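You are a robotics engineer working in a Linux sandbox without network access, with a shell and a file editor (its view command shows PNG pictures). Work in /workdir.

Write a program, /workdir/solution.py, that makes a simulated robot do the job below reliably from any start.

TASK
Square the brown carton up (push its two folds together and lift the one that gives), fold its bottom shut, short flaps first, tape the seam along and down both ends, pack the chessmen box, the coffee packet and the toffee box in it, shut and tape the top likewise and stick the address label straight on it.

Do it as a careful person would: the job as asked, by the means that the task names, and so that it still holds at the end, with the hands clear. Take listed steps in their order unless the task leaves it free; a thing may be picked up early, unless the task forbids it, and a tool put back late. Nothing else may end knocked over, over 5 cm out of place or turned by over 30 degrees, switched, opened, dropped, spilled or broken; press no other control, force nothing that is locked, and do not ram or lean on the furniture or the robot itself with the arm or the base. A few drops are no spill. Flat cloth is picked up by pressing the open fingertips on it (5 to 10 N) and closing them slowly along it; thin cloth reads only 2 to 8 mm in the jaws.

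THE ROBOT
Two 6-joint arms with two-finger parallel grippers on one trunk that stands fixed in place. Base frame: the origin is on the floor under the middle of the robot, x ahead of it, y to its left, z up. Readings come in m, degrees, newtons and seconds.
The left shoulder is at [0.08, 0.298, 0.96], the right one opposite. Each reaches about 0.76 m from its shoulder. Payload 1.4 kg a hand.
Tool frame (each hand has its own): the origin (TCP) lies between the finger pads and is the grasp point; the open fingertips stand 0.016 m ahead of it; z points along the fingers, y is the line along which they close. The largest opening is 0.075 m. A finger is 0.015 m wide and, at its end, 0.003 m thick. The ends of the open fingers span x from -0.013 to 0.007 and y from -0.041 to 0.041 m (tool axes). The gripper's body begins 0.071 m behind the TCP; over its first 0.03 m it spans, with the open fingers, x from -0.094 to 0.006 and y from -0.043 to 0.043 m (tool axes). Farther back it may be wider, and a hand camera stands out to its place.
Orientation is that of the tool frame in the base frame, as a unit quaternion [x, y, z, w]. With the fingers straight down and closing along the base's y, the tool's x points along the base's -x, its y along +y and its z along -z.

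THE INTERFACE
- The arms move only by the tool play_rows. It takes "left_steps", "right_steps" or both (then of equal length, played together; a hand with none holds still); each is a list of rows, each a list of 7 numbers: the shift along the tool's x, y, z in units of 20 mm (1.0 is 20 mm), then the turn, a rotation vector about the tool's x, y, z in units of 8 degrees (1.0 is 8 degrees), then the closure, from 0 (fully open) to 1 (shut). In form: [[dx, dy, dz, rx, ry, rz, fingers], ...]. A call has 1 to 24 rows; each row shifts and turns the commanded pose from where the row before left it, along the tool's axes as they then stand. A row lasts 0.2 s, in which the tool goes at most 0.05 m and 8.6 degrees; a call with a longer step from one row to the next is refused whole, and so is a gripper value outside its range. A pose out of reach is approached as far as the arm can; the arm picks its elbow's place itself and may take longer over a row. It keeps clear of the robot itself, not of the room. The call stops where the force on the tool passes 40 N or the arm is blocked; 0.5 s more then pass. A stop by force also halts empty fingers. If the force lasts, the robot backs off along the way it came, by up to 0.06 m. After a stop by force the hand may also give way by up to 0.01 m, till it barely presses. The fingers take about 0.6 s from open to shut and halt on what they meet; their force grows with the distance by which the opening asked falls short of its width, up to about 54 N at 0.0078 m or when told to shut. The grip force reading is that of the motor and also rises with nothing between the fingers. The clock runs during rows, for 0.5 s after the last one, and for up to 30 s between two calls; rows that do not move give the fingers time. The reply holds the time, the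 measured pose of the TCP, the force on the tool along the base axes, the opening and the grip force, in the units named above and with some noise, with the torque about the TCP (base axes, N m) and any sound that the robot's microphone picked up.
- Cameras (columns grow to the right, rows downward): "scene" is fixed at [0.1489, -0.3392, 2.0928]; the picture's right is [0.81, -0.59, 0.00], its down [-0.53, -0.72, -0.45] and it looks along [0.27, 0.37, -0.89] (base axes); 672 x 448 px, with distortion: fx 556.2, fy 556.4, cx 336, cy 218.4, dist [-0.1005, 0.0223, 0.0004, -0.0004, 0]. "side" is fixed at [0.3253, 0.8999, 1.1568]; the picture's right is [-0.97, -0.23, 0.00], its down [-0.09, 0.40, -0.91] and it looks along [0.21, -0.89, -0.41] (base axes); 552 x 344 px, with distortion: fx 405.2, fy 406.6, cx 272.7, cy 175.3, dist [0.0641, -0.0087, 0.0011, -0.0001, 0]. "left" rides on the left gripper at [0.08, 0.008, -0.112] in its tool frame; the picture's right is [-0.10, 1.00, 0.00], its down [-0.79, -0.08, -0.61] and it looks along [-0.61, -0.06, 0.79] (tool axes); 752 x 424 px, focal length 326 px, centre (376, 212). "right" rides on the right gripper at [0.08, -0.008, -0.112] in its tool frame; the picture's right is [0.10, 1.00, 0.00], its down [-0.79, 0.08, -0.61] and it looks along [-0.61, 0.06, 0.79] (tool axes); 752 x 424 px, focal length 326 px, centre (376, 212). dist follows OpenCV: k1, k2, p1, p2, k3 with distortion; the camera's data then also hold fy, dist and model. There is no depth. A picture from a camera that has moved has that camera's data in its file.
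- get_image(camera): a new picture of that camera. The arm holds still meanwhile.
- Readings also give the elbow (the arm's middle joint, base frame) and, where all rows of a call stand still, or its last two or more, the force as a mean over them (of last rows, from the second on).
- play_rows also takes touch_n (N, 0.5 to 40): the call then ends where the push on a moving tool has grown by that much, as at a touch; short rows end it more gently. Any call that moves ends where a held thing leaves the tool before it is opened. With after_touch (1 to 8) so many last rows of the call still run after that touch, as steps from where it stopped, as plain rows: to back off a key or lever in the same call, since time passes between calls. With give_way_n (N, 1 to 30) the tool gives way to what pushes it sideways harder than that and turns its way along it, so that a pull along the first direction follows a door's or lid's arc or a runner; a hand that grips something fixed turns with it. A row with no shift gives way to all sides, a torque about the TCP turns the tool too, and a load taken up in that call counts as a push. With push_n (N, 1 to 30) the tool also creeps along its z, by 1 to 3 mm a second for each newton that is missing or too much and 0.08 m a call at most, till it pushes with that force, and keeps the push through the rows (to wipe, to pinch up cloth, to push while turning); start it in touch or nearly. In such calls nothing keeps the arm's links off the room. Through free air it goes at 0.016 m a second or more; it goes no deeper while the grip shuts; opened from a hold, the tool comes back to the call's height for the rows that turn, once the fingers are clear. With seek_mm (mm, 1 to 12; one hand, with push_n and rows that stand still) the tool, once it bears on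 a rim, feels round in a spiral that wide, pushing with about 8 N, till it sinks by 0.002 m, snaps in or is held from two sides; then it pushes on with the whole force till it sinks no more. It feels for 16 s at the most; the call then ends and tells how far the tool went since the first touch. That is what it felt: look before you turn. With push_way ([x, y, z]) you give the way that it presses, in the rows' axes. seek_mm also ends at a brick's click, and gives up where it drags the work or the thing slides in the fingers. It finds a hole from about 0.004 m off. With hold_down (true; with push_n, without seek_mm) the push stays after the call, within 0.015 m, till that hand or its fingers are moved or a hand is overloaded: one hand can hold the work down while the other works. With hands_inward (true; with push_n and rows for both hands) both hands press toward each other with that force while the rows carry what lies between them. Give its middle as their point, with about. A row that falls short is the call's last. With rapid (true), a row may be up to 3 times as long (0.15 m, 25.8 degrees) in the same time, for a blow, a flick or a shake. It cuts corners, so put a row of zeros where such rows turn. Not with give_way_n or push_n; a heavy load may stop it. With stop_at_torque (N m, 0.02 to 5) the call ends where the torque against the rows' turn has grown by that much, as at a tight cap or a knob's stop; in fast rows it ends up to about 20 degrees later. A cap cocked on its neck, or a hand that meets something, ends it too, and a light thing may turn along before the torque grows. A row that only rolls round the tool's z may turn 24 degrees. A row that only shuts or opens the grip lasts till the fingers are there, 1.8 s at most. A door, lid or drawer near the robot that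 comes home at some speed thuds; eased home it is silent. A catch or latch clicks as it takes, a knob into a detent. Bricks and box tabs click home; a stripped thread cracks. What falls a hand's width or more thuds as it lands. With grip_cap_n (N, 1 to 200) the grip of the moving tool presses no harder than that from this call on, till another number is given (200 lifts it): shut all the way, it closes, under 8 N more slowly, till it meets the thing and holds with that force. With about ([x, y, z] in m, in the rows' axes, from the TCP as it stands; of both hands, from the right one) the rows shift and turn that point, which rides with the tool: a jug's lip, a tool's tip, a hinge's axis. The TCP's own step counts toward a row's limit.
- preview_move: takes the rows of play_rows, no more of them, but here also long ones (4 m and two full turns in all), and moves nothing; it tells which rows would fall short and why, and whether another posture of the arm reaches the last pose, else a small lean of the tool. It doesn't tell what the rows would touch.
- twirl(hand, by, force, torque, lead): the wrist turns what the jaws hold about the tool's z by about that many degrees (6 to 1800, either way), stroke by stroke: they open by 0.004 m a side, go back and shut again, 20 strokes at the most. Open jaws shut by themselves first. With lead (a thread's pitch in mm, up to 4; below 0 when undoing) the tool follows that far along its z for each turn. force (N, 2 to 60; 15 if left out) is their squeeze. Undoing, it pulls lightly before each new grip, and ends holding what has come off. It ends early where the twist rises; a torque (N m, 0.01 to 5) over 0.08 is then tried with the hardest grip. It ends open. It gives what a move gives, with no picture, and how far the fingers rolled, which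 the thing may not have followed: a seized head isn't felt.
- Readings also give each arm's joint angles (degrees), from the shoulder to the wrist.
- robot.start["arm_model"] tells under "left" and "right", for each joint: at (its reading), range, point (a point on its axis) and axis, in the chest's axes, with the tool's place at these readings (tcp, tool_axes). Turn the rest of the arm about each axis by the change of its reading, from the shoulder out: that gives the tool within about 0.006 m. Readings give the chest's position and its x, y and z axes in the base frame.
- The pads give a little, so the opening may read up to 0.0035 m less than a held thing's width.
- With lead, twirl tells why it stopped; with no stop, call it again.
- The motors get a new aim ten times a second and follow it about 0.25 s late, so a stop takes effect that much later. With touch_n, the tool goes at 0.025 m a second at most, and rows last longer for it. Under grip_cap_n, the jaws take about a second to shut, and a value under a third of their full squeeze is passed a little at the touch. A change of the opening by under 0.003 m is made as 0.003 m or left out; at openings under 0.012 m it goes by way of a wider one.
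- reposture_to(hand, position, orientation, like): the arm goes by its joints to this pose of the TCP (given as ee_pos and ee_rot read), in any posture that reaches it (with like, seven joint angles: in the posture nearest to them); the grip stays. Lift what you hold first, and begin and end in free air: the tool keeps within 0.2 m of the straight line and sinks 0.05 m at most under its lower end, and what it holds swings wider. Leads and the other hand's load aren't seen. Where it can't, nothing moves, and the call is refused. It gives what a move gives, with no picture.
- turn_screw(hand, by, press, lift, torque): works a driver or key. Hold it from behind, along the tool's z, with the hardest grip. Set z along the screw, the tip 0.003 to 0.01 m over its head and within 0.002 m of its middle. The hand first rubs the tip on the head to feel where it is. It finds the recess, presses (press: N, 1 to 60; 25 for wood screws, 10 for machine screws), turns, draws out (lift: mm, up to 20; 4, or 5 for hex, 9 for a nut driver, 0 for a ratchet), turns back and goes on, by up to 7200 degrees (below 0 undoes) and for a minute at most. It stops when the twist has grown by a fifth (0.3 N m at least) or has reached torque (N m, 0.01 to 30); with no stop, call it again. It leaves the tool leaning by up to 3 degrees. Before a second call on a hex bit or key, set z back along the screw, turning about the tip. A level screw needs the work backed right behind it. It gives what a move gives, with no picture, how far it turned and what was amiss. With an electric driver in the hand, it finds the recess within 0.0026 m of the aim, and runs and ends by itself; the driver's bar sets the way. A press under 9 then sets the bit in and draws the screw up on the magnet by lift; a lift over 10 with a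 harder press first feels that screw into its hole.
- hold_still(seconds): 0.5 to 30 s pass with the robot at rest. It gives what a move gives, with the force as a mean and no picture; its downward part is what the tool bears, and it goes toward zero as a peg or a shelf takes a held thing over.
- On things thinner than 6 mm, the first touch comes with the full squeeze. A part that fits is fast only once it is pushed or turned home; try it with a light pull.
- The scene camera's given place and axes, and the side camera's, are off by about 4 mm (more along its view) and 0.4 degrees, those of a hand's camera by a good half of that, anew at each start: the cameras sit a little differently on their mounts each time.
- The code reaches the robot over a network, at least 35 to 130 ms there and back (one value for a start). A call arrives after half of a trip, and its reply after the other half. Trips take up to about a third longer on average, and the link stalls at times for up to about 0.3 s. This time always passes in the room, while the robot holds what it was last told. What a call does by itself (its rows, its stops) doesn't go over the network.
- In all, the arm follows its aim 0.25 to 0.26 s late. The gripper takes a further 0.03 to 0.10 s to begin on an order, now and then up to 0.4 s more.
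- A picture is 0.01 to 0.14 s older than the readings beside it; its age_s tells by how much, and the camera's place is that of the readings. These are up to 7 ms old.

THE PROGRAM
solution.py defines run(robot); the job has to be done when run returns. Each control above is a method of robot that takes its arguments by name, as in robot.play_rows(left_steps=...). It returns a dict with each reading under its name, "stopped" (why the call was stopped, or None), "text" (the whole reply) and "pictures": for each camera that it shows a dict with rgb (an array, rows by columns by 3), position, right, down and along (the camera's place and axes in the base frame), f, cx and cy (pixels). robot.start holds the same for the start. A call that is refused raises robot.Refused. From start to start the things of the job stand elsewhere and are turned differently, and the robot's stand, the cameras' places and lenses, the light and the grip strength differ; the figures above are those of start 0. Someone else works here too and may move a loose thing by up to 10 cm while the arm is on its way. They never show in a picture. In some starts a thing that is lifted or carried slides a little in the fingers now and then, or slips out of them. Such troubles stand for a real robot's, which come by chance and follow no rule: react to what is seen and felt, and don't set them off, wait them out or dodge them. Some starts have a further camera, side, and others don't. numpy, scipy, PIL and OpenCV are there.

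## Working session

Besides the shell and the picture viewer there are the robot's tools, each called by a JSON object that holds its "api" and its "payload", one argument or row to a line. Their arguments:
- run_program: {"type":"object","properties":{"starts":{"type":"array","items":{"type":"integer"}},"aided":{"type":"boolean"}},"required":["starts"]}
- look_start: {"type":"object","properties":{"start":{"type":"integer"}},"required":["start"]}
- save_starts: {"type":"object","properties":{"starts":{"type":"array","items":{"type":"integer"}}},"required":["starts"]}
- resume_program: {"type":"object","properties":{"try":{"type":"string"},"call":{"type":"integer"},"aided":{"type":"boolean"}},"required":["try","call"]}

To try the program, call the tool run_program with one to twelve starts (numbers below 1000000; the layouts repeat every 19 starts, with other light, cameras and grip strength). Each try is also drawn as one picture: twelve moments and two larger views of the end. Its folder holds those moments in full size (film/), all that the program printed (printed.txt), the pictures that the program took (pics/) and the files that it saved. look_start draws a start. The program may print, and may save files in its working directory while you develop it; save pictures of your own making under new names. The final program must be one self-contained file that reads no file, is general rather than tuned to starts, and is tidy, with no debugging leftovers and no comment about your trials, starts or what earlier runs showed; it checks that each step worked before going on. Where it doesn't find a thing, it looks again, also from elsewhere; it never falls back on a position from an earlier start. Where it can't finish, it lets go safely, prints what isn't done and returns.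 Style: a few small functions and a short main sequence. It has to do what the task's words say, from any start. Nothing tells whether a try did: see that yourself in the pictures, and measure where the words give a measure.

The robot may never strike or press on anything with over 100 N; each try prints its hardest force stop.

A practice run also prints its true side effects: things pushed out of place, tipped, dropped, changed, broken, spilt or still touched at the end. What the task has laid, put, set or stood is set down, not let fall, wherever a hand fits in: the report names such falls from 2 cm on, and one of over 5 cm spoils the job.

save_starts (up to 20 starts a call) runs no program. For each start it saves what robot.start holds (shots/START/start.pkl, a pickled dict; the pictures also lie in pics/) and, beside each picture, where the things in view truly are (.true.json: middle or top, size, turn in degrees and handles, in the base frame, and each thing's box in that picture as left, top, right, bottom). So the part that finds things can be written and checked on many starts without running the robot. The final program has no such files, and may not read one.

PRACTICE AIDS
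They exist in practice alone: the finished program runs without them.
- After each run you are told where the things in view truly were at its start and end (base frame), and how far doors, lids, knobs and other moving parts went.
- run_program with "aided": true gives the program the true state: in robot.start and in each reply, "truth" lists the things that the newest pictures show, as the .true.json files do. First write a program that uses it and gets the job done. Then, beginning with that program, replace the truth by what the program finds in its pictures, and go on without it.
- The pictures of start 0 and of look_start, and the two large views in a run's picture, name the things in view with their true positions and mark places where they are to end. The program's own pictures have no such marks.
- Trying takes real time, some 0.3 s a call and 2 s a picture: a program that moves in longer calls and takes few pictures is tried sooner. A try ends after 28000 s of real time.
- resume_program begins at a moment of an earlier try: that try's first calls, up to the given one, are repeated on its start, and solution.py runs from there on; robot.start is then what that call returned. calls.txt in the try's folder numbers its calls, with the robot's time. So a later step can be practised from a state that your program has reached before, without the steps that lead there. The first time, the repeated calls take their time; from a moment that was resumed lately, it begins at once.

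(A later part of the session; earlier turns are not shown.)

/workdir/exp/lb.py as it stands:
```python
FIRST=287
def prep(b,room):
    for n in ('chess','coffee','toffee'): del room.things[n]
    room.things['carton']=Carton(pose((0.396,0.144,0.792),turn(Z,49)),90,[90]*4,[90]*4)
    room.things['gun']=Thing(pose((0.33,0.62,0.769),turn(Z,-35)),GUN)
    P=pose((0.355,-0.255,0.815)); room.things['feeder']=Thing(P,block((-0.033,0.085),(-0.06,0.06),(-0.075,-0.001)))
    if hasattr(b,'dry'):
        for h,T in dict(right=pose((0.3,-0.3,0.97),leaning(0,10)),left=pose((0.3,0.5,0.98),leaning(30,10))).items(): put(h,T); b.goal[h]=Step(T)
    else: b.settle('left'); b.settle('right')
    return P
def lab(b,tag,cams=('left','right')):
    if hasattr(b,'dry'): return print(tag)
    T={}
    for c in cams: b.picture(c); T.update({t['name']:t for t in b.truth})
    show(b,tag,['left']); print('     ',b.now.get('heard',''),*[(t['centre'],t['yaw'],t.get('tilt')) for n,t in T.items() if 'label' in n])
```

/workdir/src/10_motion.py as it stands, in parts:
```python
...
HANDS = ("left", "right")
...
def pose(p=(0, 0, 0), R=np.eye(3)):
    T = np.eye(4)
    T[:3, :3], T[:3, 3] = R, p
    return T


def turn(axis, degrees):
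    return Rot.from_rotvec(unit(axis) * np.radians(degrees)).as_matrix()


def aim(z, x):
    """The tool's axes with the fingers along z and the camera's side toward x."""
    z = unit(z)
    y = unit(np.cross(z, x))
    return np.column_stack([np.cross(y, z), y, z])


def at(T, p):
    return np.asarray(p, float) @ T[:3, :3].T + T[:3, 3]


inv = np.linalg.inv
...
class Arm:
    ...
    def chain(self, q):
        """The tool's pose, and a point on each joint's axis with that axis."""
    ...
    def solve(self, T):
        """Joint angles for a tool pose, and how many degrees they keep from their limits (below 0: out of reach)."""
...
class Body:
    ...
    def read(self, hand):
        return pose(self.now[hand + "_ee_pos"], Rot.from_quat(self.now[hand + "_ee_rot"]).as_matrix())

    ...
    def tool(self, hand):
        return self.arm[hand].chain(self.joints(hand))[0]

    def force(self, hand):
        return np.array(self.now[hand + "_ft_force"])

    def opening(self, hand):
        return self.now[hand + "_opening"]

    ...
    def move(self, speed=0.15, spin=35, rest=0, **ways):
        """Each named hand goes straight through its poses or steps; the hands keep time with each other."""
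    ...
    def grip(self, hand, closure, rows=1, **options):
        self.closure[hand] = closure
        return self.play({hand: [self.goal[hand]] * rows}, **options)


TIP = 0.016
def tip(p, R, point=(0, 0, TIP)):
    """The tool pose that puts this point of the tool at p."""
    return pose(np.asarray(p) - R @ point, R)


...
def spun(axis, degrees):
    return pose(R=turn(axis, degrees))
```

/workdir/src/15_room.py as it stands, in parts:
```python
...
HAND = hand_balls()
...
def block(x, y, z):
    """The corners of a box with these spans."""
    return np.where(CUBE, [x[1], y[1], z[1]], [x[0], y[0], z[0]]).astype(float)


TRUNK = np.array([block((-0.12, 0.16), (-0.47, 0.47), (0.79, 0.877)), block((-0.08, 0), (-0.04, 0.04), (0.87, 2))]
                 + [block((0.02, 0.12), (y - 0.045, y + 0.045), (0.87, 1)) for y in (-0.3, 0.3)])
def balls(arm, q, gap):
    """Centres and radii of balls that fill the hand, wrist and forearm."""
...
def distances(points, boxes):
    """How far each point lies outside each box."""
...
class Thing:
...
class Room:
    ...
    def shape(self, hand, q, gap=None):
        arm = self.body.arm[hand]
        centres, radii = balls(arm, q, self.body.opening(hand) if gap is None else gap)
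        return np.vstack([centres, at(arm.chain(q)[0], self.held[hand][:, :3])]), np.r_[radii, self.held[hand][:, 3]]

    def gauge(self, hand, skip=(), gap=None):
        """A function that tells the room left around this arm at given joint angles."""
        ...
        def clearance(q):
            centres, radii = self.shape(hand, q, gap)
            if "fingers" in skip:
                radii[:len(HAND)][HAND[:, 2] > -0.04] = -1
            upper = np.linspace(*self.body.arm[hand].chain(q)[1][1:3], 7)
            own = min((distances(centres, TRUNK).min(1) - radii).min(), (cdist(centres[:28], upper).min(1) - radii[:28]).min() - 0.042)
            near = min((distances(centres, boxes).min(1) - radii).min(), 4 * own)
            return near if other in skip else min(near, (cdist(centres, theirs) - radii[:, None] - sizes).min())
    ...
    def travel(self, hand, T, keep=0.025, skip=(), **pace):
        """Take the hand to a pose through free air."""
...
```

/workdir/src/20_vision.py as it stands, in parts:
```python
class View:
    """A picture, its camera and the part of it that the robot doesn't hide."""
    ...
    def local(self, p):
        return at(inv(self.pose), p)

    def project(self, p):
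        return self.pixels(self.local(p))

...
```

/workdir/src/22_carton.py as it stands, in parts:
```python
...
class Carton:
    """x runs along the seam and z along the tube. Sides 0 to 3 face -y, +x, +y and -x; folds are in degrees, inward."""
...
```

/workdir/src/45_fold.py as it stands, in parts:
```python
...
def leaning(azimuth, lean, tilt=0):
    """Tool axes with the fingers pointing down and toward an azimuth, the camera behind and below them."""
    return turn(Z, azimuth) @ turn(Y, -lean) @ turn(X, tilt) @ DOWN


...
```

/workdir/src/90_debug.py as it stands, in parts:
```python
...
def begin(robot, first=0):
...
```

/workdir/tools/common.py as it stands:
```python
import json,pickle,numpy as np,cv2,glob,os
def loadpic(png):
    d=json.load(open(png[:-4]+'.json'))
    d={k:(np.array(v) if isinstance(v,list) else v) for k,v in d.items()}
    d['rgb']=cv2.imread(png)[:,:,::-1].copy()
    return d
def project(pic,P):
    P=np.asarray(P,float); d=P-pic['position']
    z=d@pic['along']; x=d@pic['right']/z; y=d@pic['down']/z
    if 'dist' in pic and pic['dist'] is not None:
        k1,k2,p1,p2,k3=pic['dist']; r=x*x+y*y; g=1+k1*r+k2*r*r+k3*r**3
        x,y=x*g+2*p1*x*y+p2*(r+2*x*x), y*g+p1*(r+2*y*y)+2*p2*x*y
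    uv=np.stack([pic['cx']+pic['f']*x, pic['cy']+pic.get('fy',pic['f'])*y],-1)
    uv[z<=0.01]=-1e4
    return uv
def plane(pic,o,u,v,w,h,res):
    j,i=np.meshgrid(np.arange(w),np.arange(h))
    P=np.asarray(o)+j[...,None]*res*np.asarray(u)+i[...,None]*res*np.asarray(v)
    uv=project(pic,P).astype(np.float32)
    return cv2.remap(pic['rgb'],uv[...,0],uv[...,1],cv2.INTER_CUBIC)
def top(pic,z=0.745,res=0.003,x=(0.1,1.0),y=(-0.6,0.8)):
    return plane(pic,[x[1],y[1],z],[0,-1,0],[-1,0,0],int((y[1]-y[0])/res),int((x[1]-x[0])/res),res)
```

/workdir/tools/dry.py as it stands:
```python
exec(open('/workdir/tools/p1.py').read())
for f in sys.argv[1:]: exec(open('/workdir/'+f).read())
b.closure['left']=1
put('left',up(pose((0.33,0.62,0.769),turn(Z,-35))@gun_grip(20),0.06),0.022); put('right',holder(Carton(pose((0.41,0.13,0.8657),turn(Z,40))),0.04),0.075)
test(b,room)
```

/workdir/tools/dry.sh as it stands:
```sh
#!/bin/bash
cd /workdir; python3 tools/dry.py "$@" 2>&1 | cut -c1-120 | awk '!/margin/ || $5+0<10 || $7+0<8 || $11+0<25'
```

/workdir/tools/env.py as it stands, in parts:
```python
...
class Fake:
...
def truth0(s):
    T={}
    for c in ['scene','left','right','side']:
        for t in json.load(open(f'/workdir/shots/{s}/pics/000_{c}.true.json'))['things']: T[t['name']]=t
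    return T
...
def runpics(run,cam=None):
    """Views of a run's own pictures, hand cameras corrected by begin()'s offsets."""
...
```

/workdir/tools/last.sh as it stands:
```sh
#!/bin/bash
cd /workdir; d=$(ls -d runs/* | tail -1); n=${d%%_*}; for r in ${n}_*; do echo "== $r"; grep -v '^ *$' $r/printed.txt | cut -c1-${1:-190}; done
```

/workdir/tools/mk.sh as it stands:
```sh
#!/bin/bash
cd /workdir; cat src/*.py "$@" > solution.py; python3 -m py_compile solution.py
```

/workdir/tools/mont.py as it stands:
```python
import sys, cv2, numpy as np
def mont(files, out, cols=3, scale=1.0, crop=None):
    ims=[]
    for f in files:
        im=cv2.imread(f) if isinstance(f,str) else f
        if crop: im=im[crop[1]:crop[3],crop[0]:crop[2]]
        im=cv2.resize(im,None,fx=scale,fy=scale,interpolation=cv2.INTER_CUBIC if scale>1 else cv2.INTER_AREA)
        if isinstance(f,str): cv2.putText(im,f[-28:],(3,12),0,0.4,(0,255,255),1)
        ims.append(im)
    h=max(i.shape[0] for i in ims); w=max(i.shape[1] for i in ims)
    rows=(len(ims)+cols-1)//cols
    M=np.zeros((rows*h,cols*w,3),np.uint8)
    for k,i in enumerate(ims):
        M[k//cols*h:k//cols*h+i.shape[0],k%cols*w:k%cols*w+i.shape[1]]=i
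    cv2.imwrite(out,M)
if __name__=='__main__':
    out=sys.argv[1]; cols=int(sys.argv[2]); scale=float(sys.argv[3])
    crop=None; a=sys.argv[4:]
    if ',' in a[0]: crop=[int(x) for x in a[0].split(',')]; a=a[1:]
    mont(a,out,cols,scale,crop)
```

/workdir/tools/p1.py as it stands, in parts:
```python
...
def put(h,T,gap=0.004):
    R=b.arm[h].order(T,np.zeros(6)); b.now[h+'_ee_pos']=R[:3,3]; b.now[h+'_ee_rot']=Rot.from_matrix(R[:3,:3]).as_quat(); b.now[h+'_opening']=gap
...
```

View /workdir/v/a.png

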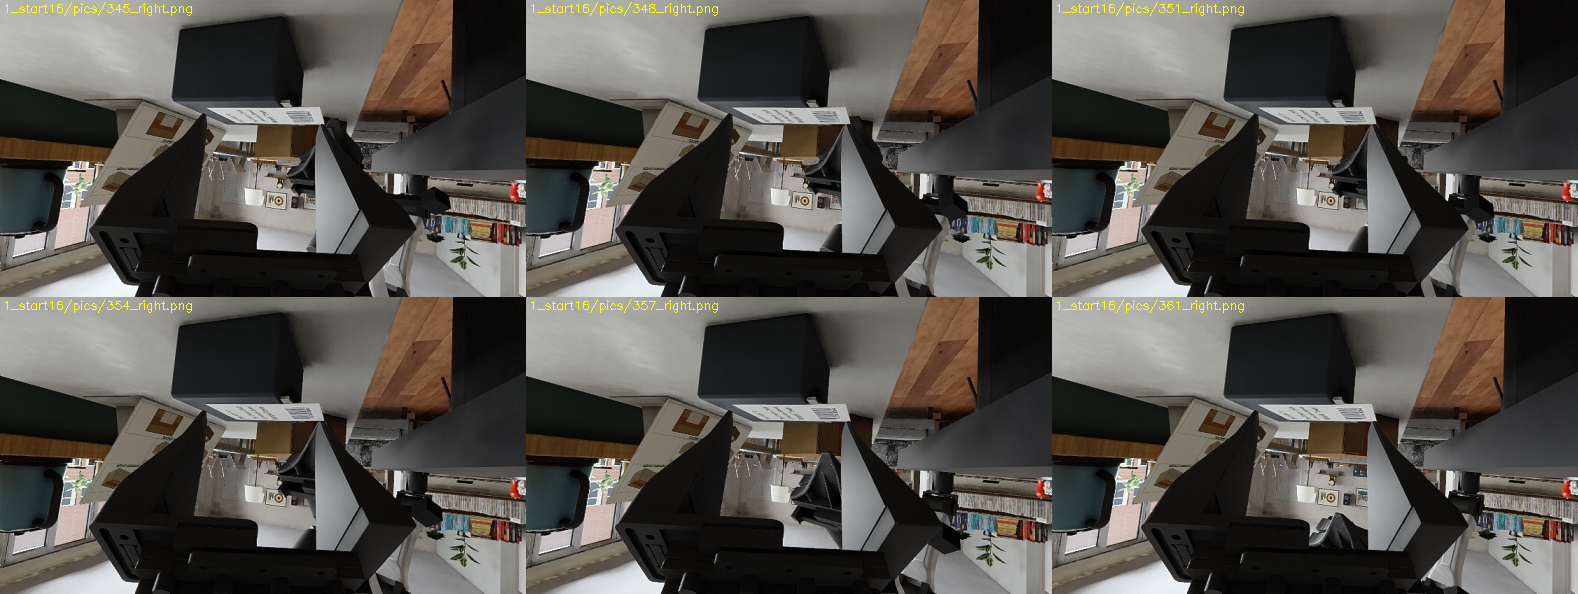

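```bash
cd /workdir; cat > /tmp/s.py <<'E'
exec(open('/workdir/tools/env.py').read())
b=begin(Fake(16))
for r in pickle.load(open(glob.glob(f'/workdir/runs/061*/log.pkl')[0],'rb')):
    if r['n']>291 and 'left_ee_pos' in r:
        b.now=r; T=b.tool('left'); F=b.force('left'); M=np.array(r['left_torque'])
        print(r['n'],F,M,'line pt',(T[:3,3]+np.cross(F,M)/(F@F)).round(3),r.get('stopped'))
P=runpics('061','left')
ims=[cv2.resize(p['rgb'][40:260,220:540,::-1][::-1,::-1],None,fx=1.6,fy=1.6,interpolation=cv2.INTER_CUBIC) for p in (P[0],P[1],P[3])]
P=runpics('061','right')
im2=[cv2.resize(p['rgb'][110:220,360:520,::-1][::-1,::-1],None,fx=3.2,fy=3.2,interpolation=cv2.INTER_CUBIC) for p in (P[0],P[1],P[3])]
cv2.imwrite('/workdir/v/a.png',np.vstack([np.hstack(ims),np.hstack(im2)]))
E
python3 /tmp/s.py
```

```text
292 [-0.2  0.3  2.4] [0.02 0.01 0.01] line pt [ 0.286 -0.185  0.826] None
295 [2.1 4.7 5.1] [ 0.    0.03 -0.06] line pt [ 0.285 -0.202  0.828] stopped in row 6 (left hand): the force on the tool passed its limit at 52 N (the readings are from after the stop); the commanded pose is now the measured one
298 [-0.2  3.8  6.6] [ 0.06  0.08 -0.1 ] line pt [ 0.28  -0.202  0.828] None
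301 [-9.5 27.1 18.5] [ 0.04  0.13 -0.03] line pt [ 0.295 -0.211  0.83 ] None
304 [ 1.1 -3.3 -3.4] [-0.06  0.   -0.08] line pt [ 0.331 -0.217  0.864] None
307 [-0.6 -0.2 -1.8] [-0.05 -0.02  0.02] line pt [ 0.321 -0.201  0.943] None
```

View /workdir/v/a.png

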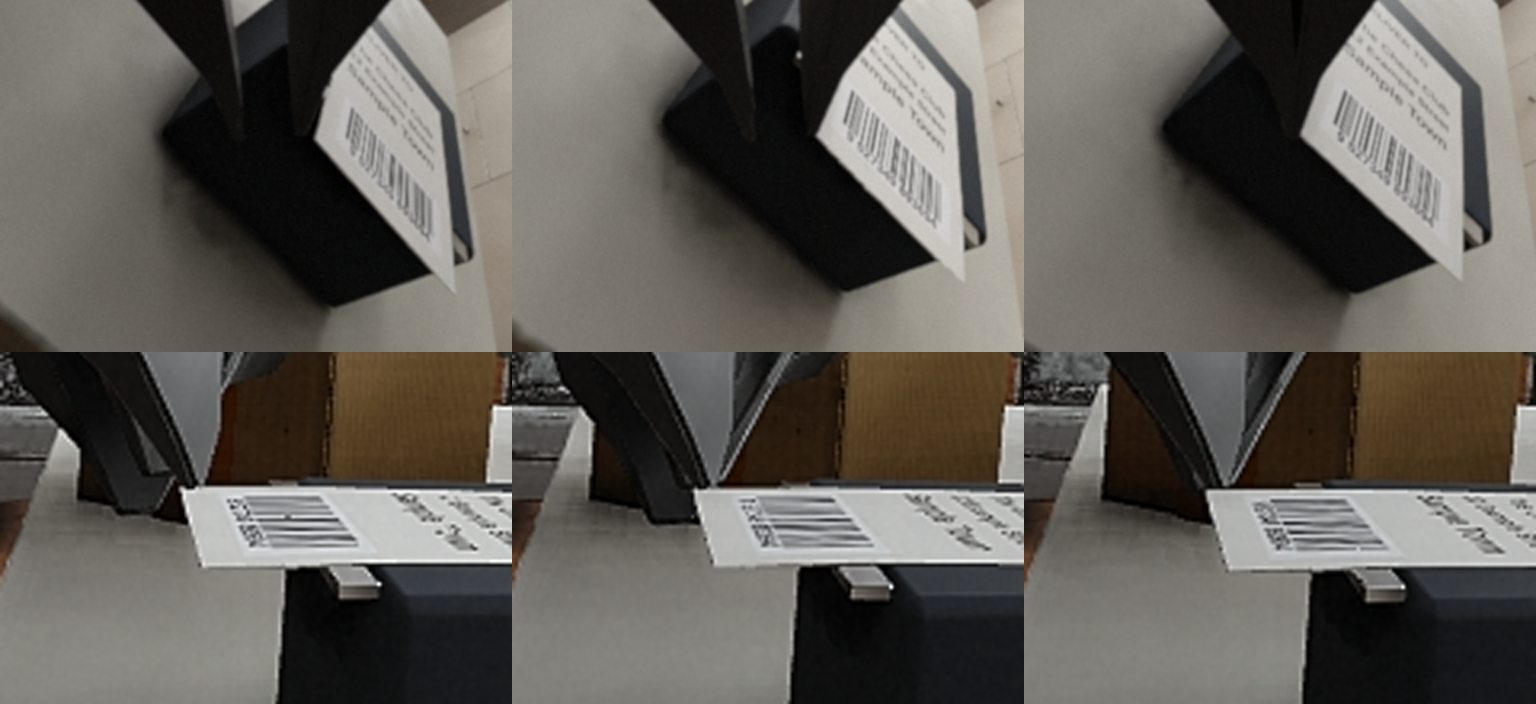

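```bash
cd /workdir; cat > exp/e24.py <<'E'
def test(b,room):
    P=prep(b,room); b.lenient=1
    b.closure['right']=0; room.travel('right',pose((0.32,-0.36,0.85),leaning(68,48)))
    R=turn(Z,-85)@turn(Y,12)@aim(X,Y)
    g=lambda x,y,z: P@tip((x,y,z),R,(0.002,0,TIP))
    b.closure['left']=0.75
    room.travel('left',g(-0.047,0.05,0.0),keep=0.015,rest=2); lab(b,'before')
    b.move(left=g(-0.045,0.018,-0.002),speed=0.03); lab(b,'in')
    b.grip('left',1,4); lab(b,'shut')
    b.move(left=g(-0.047,0.018,0.008),speed=0.03); lab(b,'up10')
    b.move(left=g(-0.05,0.018,0.02),speed=0.03); lab(b,'up20')
    b.move(left=g(-0.04,0.018,0.06),speed=0.03); lab(b,'up60')
E
tools/dry.sh exp/lb.py exp/e24.py;  tools/mk.sh exp/lb.py exp/e24.py
```

```text
     left rows 36 margin 7@27 room 46@29 feeder finger other 113@28 [  54.   40.  102.   -9.   48. -113.]
before
in
shut
up10
up20
up60
```

{"api": "resume_program", "payload": {
  "try": "060_start16",
  "call": 287,
  "aided": true
}}

```text
start 16: the program ran to its end; ended at 637 s after 22 calls; force stops 0; side effects: none; picture: runs/062_start16/film.png
truly, at the start (base frame, m): brown carton middle [0.425, 0.19, 0.742], turned -90.0 degrees; chessmen box middle [0.528, -0.234, 0.761], turned 90.0 degrees; brown carton inside top [0.38, 0.19, 0.818], turned -90.0 degrees; coffee packet middle [0.655, -0.317, 0.76], turned -19.0 degrees; toffee box middle [0.601, 0.009, 0.757], turned 64.0 degrees; address label middle [0.355, -0.255, 0.815], turned -90.0 degrees; brown carton front bottom flap middle [0.336, 0.19, 0.742], turned to 0.0 degrees (shut 90.0, open 0.0); brown carton back bottom flap middle [0.336, 0.04, 0.751], turned to 0.0 degrees (shut 90.0, open 0.0); brown carton left bottom flap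 middle [0.34, 0.225, 0.748], turned to 0.0 degrees (shut 90.0, open 0.0); brown carton right bottom flap middle [0.34, 0.005, 0.744], turned to -0.0 degrees (shut 90.0, open 0.0); brown carton back wall middle [0.425, 0.04, 0.751], turned to 178.0 degrees (shut 90.0, open 0.0); brown carton left wall middle [0.425, 0.225, 0.748], turned to 2.0 degrees (shut 90.0, open 0.0); brown carton right wall middle [0.425, 0.005, 0.744], turned to 2.0 degrees (shut 90.0, open 0.0); brown carton front top flap middle [0.514, 0.19, 0.742], turned to 0.0 degrees (shut 90.0, open 0.0); brown carton back top flap middle [0.514, 0.04, 0.751], turned to 0.0 degrees (shut 90.0, open 0.0); brown carton left top flap middle [0.51, 0.225, 0.748], turned to 0.0 degrees (shut 90.0, open 0.0)
truly, at the end (base frame, m): brown carton middle [0.454, 0.094, 0.792], turned -131.0 degrees; address label middle [0.355, -0.255, 0.815], turned -90.0 degrees; label feeder middle [0.381, -0.255, 0.777], turned -90.0 degrees; brown carton right wall middle [0.323, 0.059, 0.792], turned to 89.7 degrees (shut 90.0, open 0.0); brown carton right top flap middle [0.348, 0.088, 0.839], turned to 90.0 degrees (shut 90.0, open 0.0); brown carton front top flap middle [0.425, 0.119, 0.843], turned to 90.3 degrees (shut 90.0, open 0.0); brown carton back top flap middle [0.367, 0.169, 0.843], turned to 90.3 degrees (shut 90.0, open 0.0); brown carton back bottom flap middle [0.367, 0.169, 0.742], turned to 90.0 degrees (shut 90.0, open 0.0); brown carton back wall middle [0.338, 0.194, 0.792], turned to 90.3 degrees (shut 90.0, open 0.0); brown carton left top flap middle [0.444, 0.2, 0.834], turned to 97.5 degrees (shut 90.0, open 0.0)
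truly, parts that move: brown carton front bottom flap turns from 90 (shut) to 0 (open) degrees: 0 at the start, 0 to 0 on the way, 0 at the end; brown carton back bottom flap turns from 90 (shut) to 0 (open) degrees: 0 at the start, 0 to 90 on the way, 90 at the end; brown carton left bottom flap turns from 90 (shut) to 0 (open) degrees: 0 at the start, 0 to 0 on the way, 0 at the end; brown carton right bottom flap turns from 90 (shut) to 0 (open) degrees: -0 at the start, -0 to -0 on the way, -0 at the end; brown carton back wall turns from 90 (shut) to 0 (open) degrees: 178 at the start, 90.3 to 178 on the way, 90.3 at the end; brown carton left wall turns from 90 (shut) to 0 (open) degrees: 2 at the start, 2 to 89.7 on the way, 89.7 at the end; brown carton right wall turns from 90 (shut) to 0 (open) degrees: 2 at the start, 2 to 89.7 on the way, 89.7 at the end; brown carton front top flap turns from 90 (shut) to 0 (open) degrees: 0 at the start, 0 to 90.3 on the way, 90.3 at the end
```

```bash
cd /workdir; tools/last.sh 150; cat > /tmp/v.py <<'E'
exec(open('/workdir/tools/env.py').read())
P=runpics(sorted(os.listdir('/workdir/runs'))[-1][:3],sys.argv[1]); x0,y0,x1,y1=map(int,sys.argv[2].split(',')); s=float(sys.argv[3]); n=int(sys.argv[4])
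ims=[cv2.resize(p['rgb'][y0:y1,x0:x1,::-1][::-1,::-1] if sys.argv[1] in HANDS else p['rgb'][y0:y1,x0:x1,::-1],None,fx=s,fy=s,interpolation=cv2.INTER_CUBIC) for p in P]
ims+=[ims[0]*0]*(-len(ims)%n)
cv2.imwrite('/workdir/v/a.png',np.vstack([np.hstack(ims[i:i+n]) for i in range(0,len(ims),n)]))
E
cp /tmp/v.py tools/v.py; python3 tools/v.py right 250,110,520,260 1.8 3
```

```text
== runs/062_start16
   STOP left hand out of reach, approached as far as the arm can: row 10 (row 10: the arm would meet the robot's body; short by 0.015 m an
before #294 l tip=[ 0.2969 -0.2017  0.8279] lag=[0. 0. 0.] a=0.0 F=[-1.4  2.5  4.4] o=0.0187 m=14
       ([0.355, -0.255, 0.815], -90.0, 0) ([0.381, -0.255, 0.777], -90.0, 0)
   STOP left hand out of reach, approached as far as the arm can: row 3 (row 3: the arm would meet the robot's body; short by 0.006 m and 
in #297 l tip=[ 0.2998 -0.2093  0.8263] lag=[0. 0. 0.] a=0.0 F=[-1.   1.7  2.1] o=0.0187 m=16
       ([0.355, -0.255, 0.815], -90.0, 0) ([0.381, -0.255, 0.777], -90.0, 0)
shut #300 l tip=[ 0.3    -0.209   0.8245] lag=[ 0.2  0.3 -1.9] a=0.1 F=[-0.6  1.   1.8] o=0.0 m=15
       ([0.355, -0.255, 0.815], -90.0, 0) ([0.381, -0.255, 0.777], -90.0, 0)
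   STOP left hand out of reach, approached as far as the arm can: row 1 (row 1: the arm would meet the robot's body; short by 0.005 m and 
up10 #303 l tip=[ 0.3    -0.209   0.8245] lag=[0. 0. 0.] a=0.0 F=[-0.7  0.6  0. ] o=0.0 m=15
       ([0.355, -0.255, 0.815], -90.0, 0) ([0.381, -0.255, 0.777], -90.0, 0)
up20 #306 l tip=[ 0.3024 -0.237   0.836 ] lag=[-0.6  0.1  1. ] a=0.1 F=[ 0.2  0.7 -1.5] o=0.0 m=22
       ([0.355, -0.255, 0.815], -90.0, 0) ([0.381, -0.255, 0.777], -90.0, 0)
up60 #309 l tip=[ 0.3129 -0.2369  0.8758] lag=[-0.1  0.3  0.8] a=0.5 F=[ 0.3 -2.7 -2.1] o=0.0 m=25
       ([0.355, -0.255, 0.815], -90.0, 0) ([0.381, -0.255, 0.777], -90.0, 0)
```

View /workdir/v/a.png

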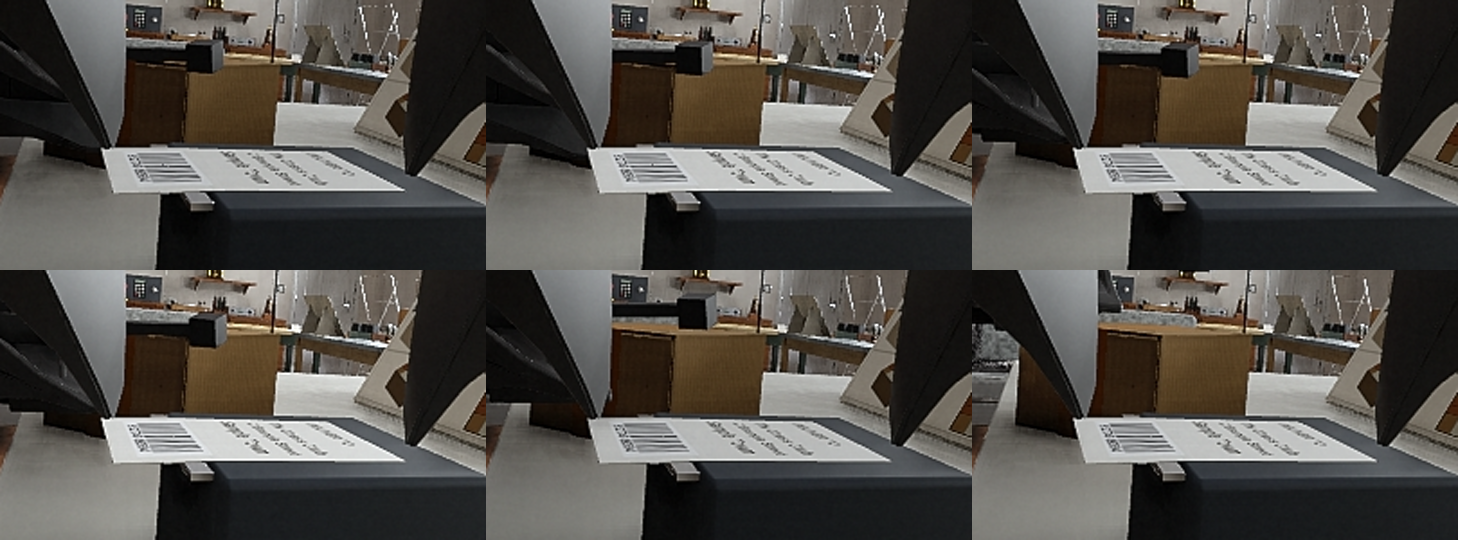

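```bash
cd /workdir; cat tools/bodyfit.py | head -40; cat > /tmp/s.py <<'E'
exec(open('/workdir/tools/env.py').read())
b=begin(Fake(16)); a=b.arm['left']
for r in pickle.load(open(glob.glob(f'/workdir/runs/062*/log.pkl')[0],'rb')):
    if r['n']>291 and 'left_ee_pos' in r:
        b.now=r; q=a.solve(b.read('left'))[0]; C,R=balls(a,q,b.opening('left')); d=distances(C,TRUNK).min(1)-R; k=np.argsort(d)[:3]
        print(r['n'],q.round(),k-len(HAND),(d[k]*1000).round(),C[k[0]].round(3), a.chain(q)[1][3:5].round(3).tolist())
E
python3 /tmp/s.py
```

```text
exec(open('/workdir/tools/env.py').read())
D=pickle.load(open(glob.glob('/workdir/runs/025*/prev.pkl')[0],'rb'))
b=Body(Fake(16)); arm=b.arm['left']
L=[]
for Ts,t in D:
    m=re.search(r"\(row (\d+): ([^;]*); short by ([\d.]+) m and ([\d.]+)",t)
    if m and 'meet' in m.group(2) and int(m.group(1))>1:
        L.append([arm.solve(T)[0] for T in Ts[int(m.group(1))-2:int(m.group(1))]])
for xf,zt,zb in ((0.16,0.875,0.79),(0.162,0.885,0.785)):
  B=np.array([block((-0.12,xf),(-0.47,0.47),(zb,zt)),block((-0.08,0.0),(-0.04,0.04),(0.89,2)),block((0.02,0.12),(0.255,0.345),(0.89,1.0))])
  R=[]
  for qs in L:
    o=[]
    for q in qs:
        c,r=balls(arm,q,0); d=distances(c,B)-r[:,None]
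        p=arm.chain(q)[1]; up=(cdist(c[:len(HAND)],np.linspace(p[1],p[2],8)).min(1)-r[:len(HAND)]-0.037).min()
        i,j=np.unravel_index(d.argmin(),d.shape)
        o.append((min(d.min(),up),i if i<len(HAND) else i-len(c),j if d.min()<up else 3))
    R.append(o)
  R=np.array(R)
  for j in range(4):
    k=R[:,1,2]==j
    if k.any(): print(xf,j,k.sum(),'ok',np.percentile(R[k,0,0],[0,10,50,90]).round(3),'fail',np.percentile(R[k,1,0],[10,50,80,90,100]).round(3))
292 [ 62.  52. 124. -74.  66. -92.] [  2   3 -84] [ 8. 21. 30.] [0.205 0.032 0.88 ] [[0.205, 0.032, 0.88], [0.239, -0.031, 0.864]]
295 [ 62.  53. 122. -72.  67. -92.] [  2   3 -84] [10. 22. 32.] [0.207 0.024 0.88 ] [[0.207, 0.024, 0.88], [0.241, -0.04, 0.864]]
298 [ 62.  53. 122. -73.  67. -92.] [  2   3 -84] [10. 21. 32.] [0.207 0.024 0.878] [[0.207, 0.024, 0.878], [0.241, -0.039, 0.862]]
301 [ 62.  53. 122. -73.  67. -92.] [  2   3 -84] [10. 21. 32.] [0.207 0.024 0.878] [[0.207, 0.024, 0.878], [0.241, -0.039, 0.862]]
304 [ 65.  53. 116. -66.  72. -93.] [  2   3 -84] [ 9. 27. 29.] [ 0.203 -0.005  0.892] [[0.203, -0.005, 0.892], [0.234, -0.07, 0.875]]
307 [ 64.  45. 117. -59.  71. -93.] [  2 -84 -83] [38. 39. 41.] [ 0.211 -0.006  0.931] [[0.211, -0.006, 0.931], [0.243, -0.07, 0.915]]
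```

```bash
cd /workdir; python3 - <<'E'
s=open('src/15_room.py').read()
s=s.replace("""            near = min((distances(centres, boxes)""","""            if own < 0.04:
                read, fat = balls(self.body.arm[hand], q - self.body.arm[hand].offset, gap or 0)
                own = min(own, (distances(read, TRUNK).min(1) - fat).min() - 0.009)
            near = min((distances(centres, boxes)""")
open('src/15_room.py','w').write(s)
E
cat > exp/e24.py <<'E'
def test(b,room):
    P=prep(b,room); b.lenient=1
    b.closure['right']=0; room.travel('right',pose((0.30,-0.36,0.85),leaning(68,48)))
    R=turn(Z,-60)@turn(Y,50)@aim(X,-Y); low=np.sign(-R[2,1])
    g=lambda s,gap,d=(0,0,0): P@tip(np.array((-0.057,0.038,0))+d,R,(-0.002,low*gap/2,TIP-s))
    b.closure['left']=0.6
    room.travel('left',g(-0.02,0.022),keep=0.015,rest=2)
    b.move(left=g(0.013,0.022),speed=0.03); lab(b,'in')
    b.closure['left']=0.75; b.move(left=g(0.013,0.016),rest=1); lab(b,'near')
    b.grip('left',1,4); lab(b,'shut')
    b.move(left=g(0.013,0.016,0.008*Z),speed=0.03); lab(b,'up8')
    b.move(left=g(0.013,0.016,0.03*Z),speed=0.03); lab(b,'up30')
    b.move(left=g(0.013,0.016,0.1*Z),speed=0.03); lab(b,'up100')
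E
tools/dry.sh exp/lb.py exp/e24.py;  tools/mk.sh exp/lb.py exp/e24.py
```

```text
in
near
shut
up8
up30
up100
```

{"api": "resume_program", "payload": {
  "try": "060_start16",
  "call": 287,
  "aided": true
}}

```text
start 16: the program ran to its end; ended at 637 s after 23 calls; force stops 0; side effects: parcel label is still touched; picture: runs/063_start16/film.png
truly, at the start (base frame, m): brown carton middle [0.425, 0.19, 0.742], turned -90.0 degrees; chessmen box middle [0.528, -0.234, 0.761], turned 90.0 degrees; brown carton inside top [0.38, 0.19, 0.818], turned -90.0 degrees; coffee packet middle [0.655, -0.317, 0.76], turned -19.0 degrees; toffee box middle [0.601, 0.009, 0.757], turned 64.0 degrees; address label middle [0.355, -0.255, 0.815], turned -90.0 degrees; brown carton front bottom flap middle [0.336, 0.19, 0.742], turned to 0.0 degrees (shut 90.0, open 0.0); brown carton back bottom flap middle [0.336, 0.04, 0.751], turned to 0.0 degrees (shut 90.0, open 0.0); brown carton left bottom flap middle [0.34, 0.225, 0.748], turned to 0.0 degrees (shut 90.0, open 0.0); brown carton right bottom flap middle [0.34, 0.005, 0.744], turned to -0.0 degrees (shut 90.0, open 0.0); brown carton back wall middle [0.425, 0.04, 0.751], turned to 178.0 degrees (shut 90.0, open 0.0); brown carton left wall middle [0.425, 0.225, 0.748], turned to 2.0 degrees (shut 90.0, open 0.0); brown carton right wall middle [0.425, 0.005, 0.744], turned to 2.0 degrees (shut 90.0, open 0.0); brown carton front top flap middle [0.514, 0.19, 0.742], turned to 0.0 degrees (shut 90.0, open 0.0); brown carton back top flap middle [0.514, 0.04, 0.751], turned to 0.0 degrees (shut 90.0, open 0.0); brown carton left top flap middle [0.51, 0.225, 0.748], turned to 0.0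 degrees (shut 90.0, open 0.0)
truly, at the end (base frame, m): brown carton middle [0.454, 0.094, 0.792], turned -131.0 degrees; address label middle [0.348, -0.222, 0.867], turned -89.0 degrees; label feeder middle [0.381, -0.255, 0.777], turned -90.0 degrees; brown carton right wall middle [0.323, 0.059, 0.792], turned to 89.7 degrees (shut 90.0, open 0.0); brown carton right top flap middle [0.348, 0.088, 0.839], turned to 90.0 degrees (shut 90.0, open 0.0); brown carton front top flap middle [0.425, 0.119, 0.843], turned to 90.3 degrees (shut 90.0, open 0.0); brown carton front bottom flap middle [0.425, 0.119, 0.742], turned to 90.0 degrees (shut 90.0, open 0.0); brown carton back top flap middle [0.367, 0.169, 0.843], turned to 90.3 degrees (shut 90.0, open 0.0); brown carton back bottom flap middle [0.367, 0.169, 0.742], turned to 90.0 degrees (shut 90.0, open 0.0); brown carton back wall middle [0.338, 0.194, 0.792], turned to 90.3 degrees (shut 90.0, open 0.0)
truly, parts that move: brown carton front bottom flap turns from 90 (shut) to 0 (open) degrees: 0 at the start, 0 to 90 on the way, 90 at the end; brown carton back bottom flap turns from 90 (shut) to 0 (open) degrees: 0 at the start, 0 to 90 on the way, 90 at the end; brown carton left bottom flap turns from 90 (shut) to 0 (open) degrees: 0 at the start, 0 to 0 on the way, 0 at the end; brown carton right bottom flap turns from 90 (shut) to 0 (open) degrees: -0 at the start, -0 to -0 on the way, -0 at the end; brown carton back wall turns from 90 (shut) to 0 (open) degrees: 178 at the start, 90.3 to 178 on the way, 90.3 at the end; brown carton left wall turns from 90 (shut) to 0 (open) degrees: 2 at the start, 2 to 89.7 on the way, 89.7 at the end; brown carton right wall turns from 90 (shut) to 0 (open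) degrees: 2 at the start, 2 to 89.7 on the way, 89.7 at the end; brown carton front top flap turns from 90 (shut) to 0 (open) degrees: 0 at the start, 0 to 90.3 on the way, 90.3 at the end
```

```bash
cd /workdir; tools/last.sh 150; python3 tools/v.py right 230,110,500,260 1.8 3
```

```text
== runs/063_start16
in #295 l tip=[ 0.3044 -0.2319  0.813 ] lag=[-0.2  0.7  0.9] a=0.3 F=[-2.8  3.2  1.1] o=0.0299 m=25
       ([0.355, -0.255, 0.815], -90.0, 0) ([0.381, -0.255, 0.777], -90.0, 0)
near #298 l tip=[ 0.3056 -0.2355  0.816 ] lag=[ 2.1 -4.9  5.8] a=1.2 F=[ 1.1 -1.6  2.4] o=0.0191 m=25
       ([0.355, -0.255, 0.815], -90.0, 0) ([0.381, -0.255, 0.777], -90.0, 0)
shut #301 l tip=[ 0.3052 -0.2458  0.8336] lag=[  1.7 -15.3  23.5] a=5.2 F=[-5.5  8.5 14.5] o=0.0 m=26
       ([0.361, -0.251, 0.828], -76.0, 0) ([0.381, -0.255, 0.777], -90.0, 0)
up8 #304 l tip=[ 0.3053 -0.2458  0.8357] lag=[  1.8 -15.2  17.5] a=4.9 F=[-0.5  1.2  3.8] o=0.0 m=26
       ([0.361, -0.251, 0.828], -76.0, 0) ([0.381, -0.255, 0.777], -90.0, 0)
up30 #307 l tip=[ 0.304  -0.2374  0.8452] lag=[ 0.5 -6.8  5. ] a=2.2 F=[ 1.2 -1.9 -2.3] o=0.0 m=25
       ([0.36, -0.239, 0.832], -74.0, 11) ([0.381, -0.255, 0.777], -90.0, 0)
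up100 #310 l tip=[ 0.3036 -0.2302  0.9085] lag=[ 0.1  0.3 -1.7] a=0.2 F=[-2.4  5.1 -1.7] o=0.0 m=25
       ([0.348, -0.222, 0.867], -89.0, 58) ([0.381, -0.255, 0.777], -90.0, 0)
```

View /workdir/v/a.png

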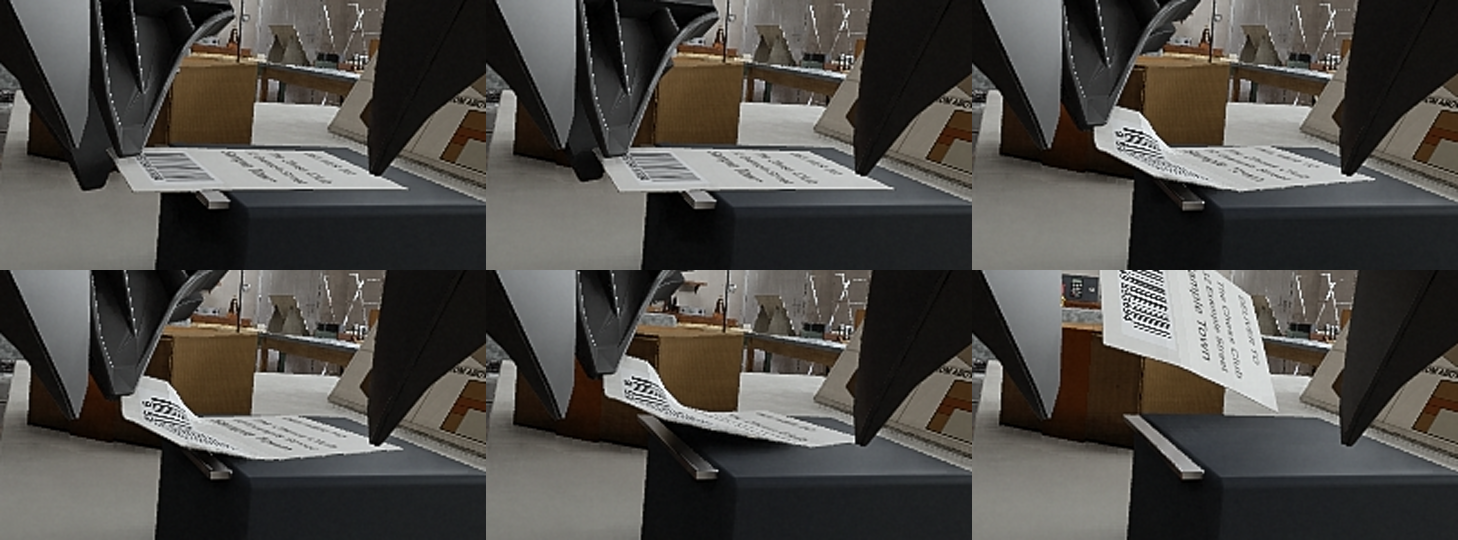

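```bash
cd /workdir; cat > /tmp/s.py <<'E'
exec(open('/workdir/tools/env.py').read())
best=[]
for s in range(19):
    T=truth0(s)
    if 'leaflet' not in T: continue
    L=T['leaflet']; F=pose(L['centre'],turn(Z,L['yaw']+90)@turn(Y,28))
    for c in ('left','right','side','scene'):
        f=f'/workdir/shots/{s}/pics/000_{c}.png'
        if not os.path.exists(f): continue
        p=loadpic(f); v=View(p); Q=at(F,[(0,0.21,0.0),(0,-0.21,0.0),(0,-0.21,-0.16),(0,0.21,-0.16)]); uv=v.project(Q)
        if (v.local(Q)[:,2]>0.05).all() and (uv>0).all() and (uv<p['rgb'].shape[1::-1]).all():
            H=cv2.getPerspectiveTransform(uv.astype('f4'),np.float32([(0,0),(840,0),(840,320),(0,320)]))
            best.append((cv2.contourArea(uv.astype('f4')),s,c,cv2.warpPerspective(p['rgb'][:,:,::-1],H,(840,320),flags=cv2.INTER_CUBIC)))
best.sort(key=lambda b:-b[0]); best=[x for x in best if x[2]!='scene'][:2]+[x for x in best if x[2]=='scene'][:2]; print([x[:3] for x in best])
cv2.imwrite('/workdir/v/a.png',np.vstack([np.hstack([best[i][3],best[i+1][3]]) for i in (0,2)]))
E
python3 /tmp/s.py
```

```text
[(37404.2151884716, 7, 'left'), (13445.019321151698, 7, 'side'), (6441.424000974337, 7, 'scene')]Traceback (most recent call last):
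  File "/tmp/s.py", line 15, in <module>
    cv2.imwrite('/workdir/v/a.png',np.vstack([np.hstack([best[i][3],best[i+1][3]]) for i in (0,2)]))
                                                                    ~~~~^^^^^
IndexError: list index out of range
```

View /workdir/v/a.png

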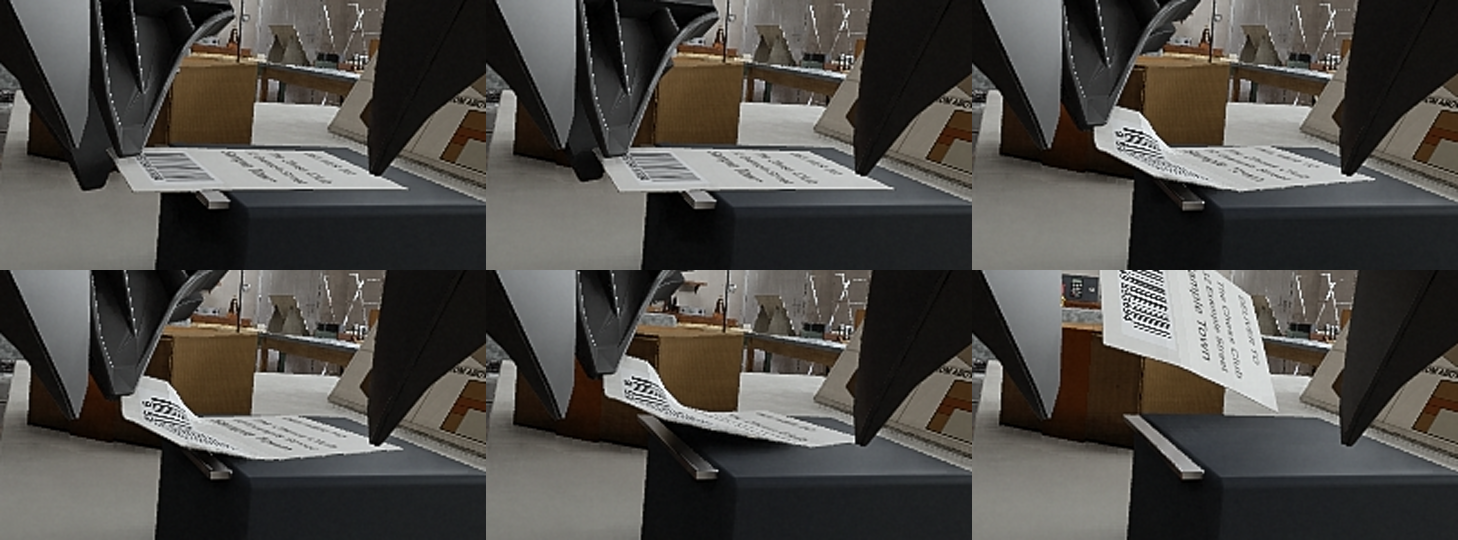

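```bash
cd /workdir; python3 - <<'E'
import cv2,glob,numpy as np
a=cv2.imread(sorted(glob.glob('/workdir/runs/060_start16/pics/3*side.png'))[-1])[120:280,20:180]
a=cv2.resize(a,(480,480),interpolation=cv2.INTER_CUBIC)
l=cv2.imread('/workdir/shots/7/pics/000_left.png')[::-1,::-1]
l=cv2.resize(l,None,fx=480/424,fy=480/424)
cv2.imwrite('/workdir/v/a.png',np.hstack([a,l]))
E
ls v
```

```text
a.png
b.png
cal.pkl
layouts.png
out.txt
```

View /workdir/v/a.png

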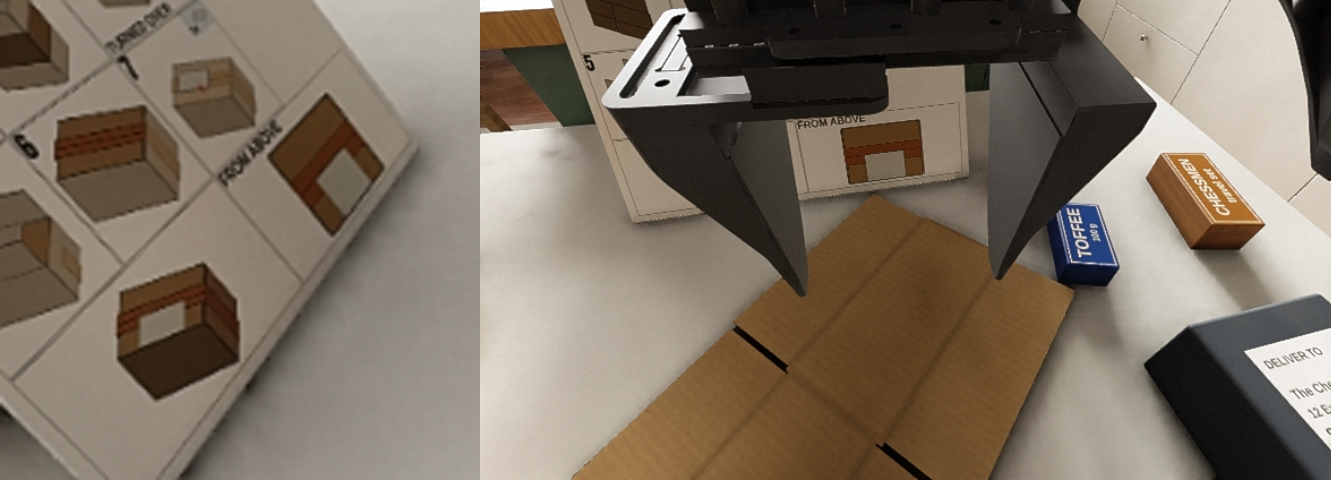

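```bash
cd /workdir; cat > /tmp/s.py <<'E'
exec(open('/workdir/tools/p1.py').read())
put('left',pose((0.3,0.6,1.0),leaning(40,20))); put('right',pose((0.3,-0.6,1.0),leaning(-40,20)))
table=Thing(np.eye(4), block((0.13, 1), (-0.6, 0.8), (0.5, 0.74)))
def pinch(side,al,p,f,gap,s=0.012):
    R=turn(Z,al)@turn(Y,p)@aim(X,f*Y); return tip((-0.057,side*0.038,0),R,(-0.002,-f*gap/2,TIP-s))
room.things=dict(table=table,carton=Carton(pose((0.40,0.13,0.792),turn(Z,48)),90,[90]*4,[90]*4),feeder=Thing(pose((0.42,-0.1,0.815)),block((-0.033,0.085),(-0.06,0.06),(-0.075,-0.001))))
C=room.things['carton'].pose; can={}
for h,f in product(HANDS,(1,-1)):
    g=room.gauge(h,(HANDS[h=='left'],'fingers'),0.0); o=[]
    for al in range(-100,101,20):
        side=-np.sign(al) or 1; best=(-99,)
        for half,rot,beta in product((1,-1),(0,180),(10,25,40)):
            E=pose((-0.025,0,0)); T=C@pose((0,half*0.036,0.056),turn(Z,rot))@E@spun(Y,beta)@inv(E)@pinch(side,al,0,f,0)
            q,m=b.arm[h].solve(T)
            if m>0: best=max(best,(round(min(m,g(q)*1000)),half,rot,beta))
        can[h,f,al]=best[0]>5
        if best[0]>5: o.append(f'{al}:{best}')
    print(h,f,*o)
for s in range(19):
    T=truth0(s); L=T['address label']; P=pose(L['centre'],turn(Z,L['yaw']+90))
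    room.things['feeder'].pose=P; room.things['carton'].pose[1,3]=max(0.13,L['centre'][1]+0.22)
    out=[]
    for h,f in product(HANDS,(1,-1)):
        best=[]
        for p in range(5,76,5):
            gap=0.012*np.tan(np.radians(p))+0.012; g=room.gauge(h,(HANDS[h=='left'],),gap)
            for al in range(-100,101,20):
                if not can[h,f,al]: continue
                q,m=b.arm[h].solve(P@pinch(-np.sign(al) or 1,al,p,f,gap-0.008))
                if m>6 and g(q)>0.002: best.append(al)
            if best: break
        out.append(f"{h[0]}{f:+d} p{p} {best}".ljust(24) if best else ' '*24)
    print(s,np.round(L['centre'][:2],2),L['yaw']+90,*out)
E
python3 /tmp/s.py
```

```text
left 1 -60:(14, -1, 0, 40) -40:(31, -1, 0, 40) -20:(33, 1, 0, 40) 0:(29, 1, 0, 40)
left -1 20:(11, 1, 180, 40) 40:(31, 1, 180, 40) 60:(23, 1, 180, 40)
right 1 -40:(13, -1, 0, 25) -20:(20, -1, 0, 40) 0:(27, -1, 0, 40) 20:(39, -1, 0, 40) 40:(26, -1, 0, 40)
right -1 -40:(6, -1, 0, 40) -20:(23, -1, 0, 40) 0:(38, 1, 0, 40) 20:(31, 1, 0, 40) 40:(24, 1, 0, 40) 60:(7, 1, 0, 40)
0 [ 0.44 -0.09] 6.0 l+1 p15 [0]                                       r+1 p20 [40]             r-1 p25 [0]             
1 [ 0.37 -0.31] 8.0 l+1 p40 [-60, -40]                                r+1 p35 [20, 40]         r-1 p10 [60]            
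2 [ 0.31 -0.16] -2.0 l+1 p60 [0]                                       r+1 p60 [40]             r-1 p45 [-40]           
3 [ 0.36 -0.28] 2.0 l+1 p45 [-20]                                     r+1 p40 [20]             r-1 p40 [-20]           
4 [ 0.26 -0.2 ] 0.0                                                   r+1 p75 [40]                                     
5 [ 0.31 -0.09] -8.0 l+1 p60 [0]                                       r+1 p55 [40]             r-1 p45 [-40, -20]      
6 [ 0.36 -0.16] 0.0 l+1 p40 [-20, 0]                                  r+1 p45 [40]             r-1 p40 [0]             
7 [ 0.26 -0.2 ] 5.0                                                   r+1 p70 [40]                                     
8 [ 0.44 -0.13] 8.0 l+1 p15 [0]                                       r+1 p20 [40]             r-1 p15 [-20]           
9 [ 0.3  -0.26] 0.0                                                   r+1 p60 [20, 40]         r-1 p55 [-20]           
10 [ 0.45 -0.04] 3.0 l+1 p20 [0]                                       r+1 p25 [20, 40]         r-1 p20 [0]             
11 [ 0.46 -0.16] 0.0 l+1 p15 [0]                                       r+1 p20 [40]             r-1 p5 [-20]            
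12 [ 0.4  -0.16] 0.0 l+1 p25 [-60]                                     r+1 p25 [40]             r-1 p15 [-20]           
13 [ 0.26 -0.09] 11.0                                                   r+1 p70 [40]                                     
14 [ 0.23 -0.18] -4.0                                                                                                    
15 [ 0.43 -0.26] -5.0 l+1 p5 [-60]                                      r+1 p15 [40]             r-1 p15 [-40, -20]      
16 [ 0.36 -0.26] 0.0 l+1 p45 [-20]                                     r+1 p45 [40]             r-1 p40 [-20]           
17 [ 0.37 -0.08] -31.0 l+1 p25 [-20]                                                              r-1 p40 [20, 40, 60]    
18 [ 0.39 -0.14] 32.0 l+1 p35 [-60, -40, -20]                           r+1 p5 [40]              r-1 p35 [-40, -20]      
```

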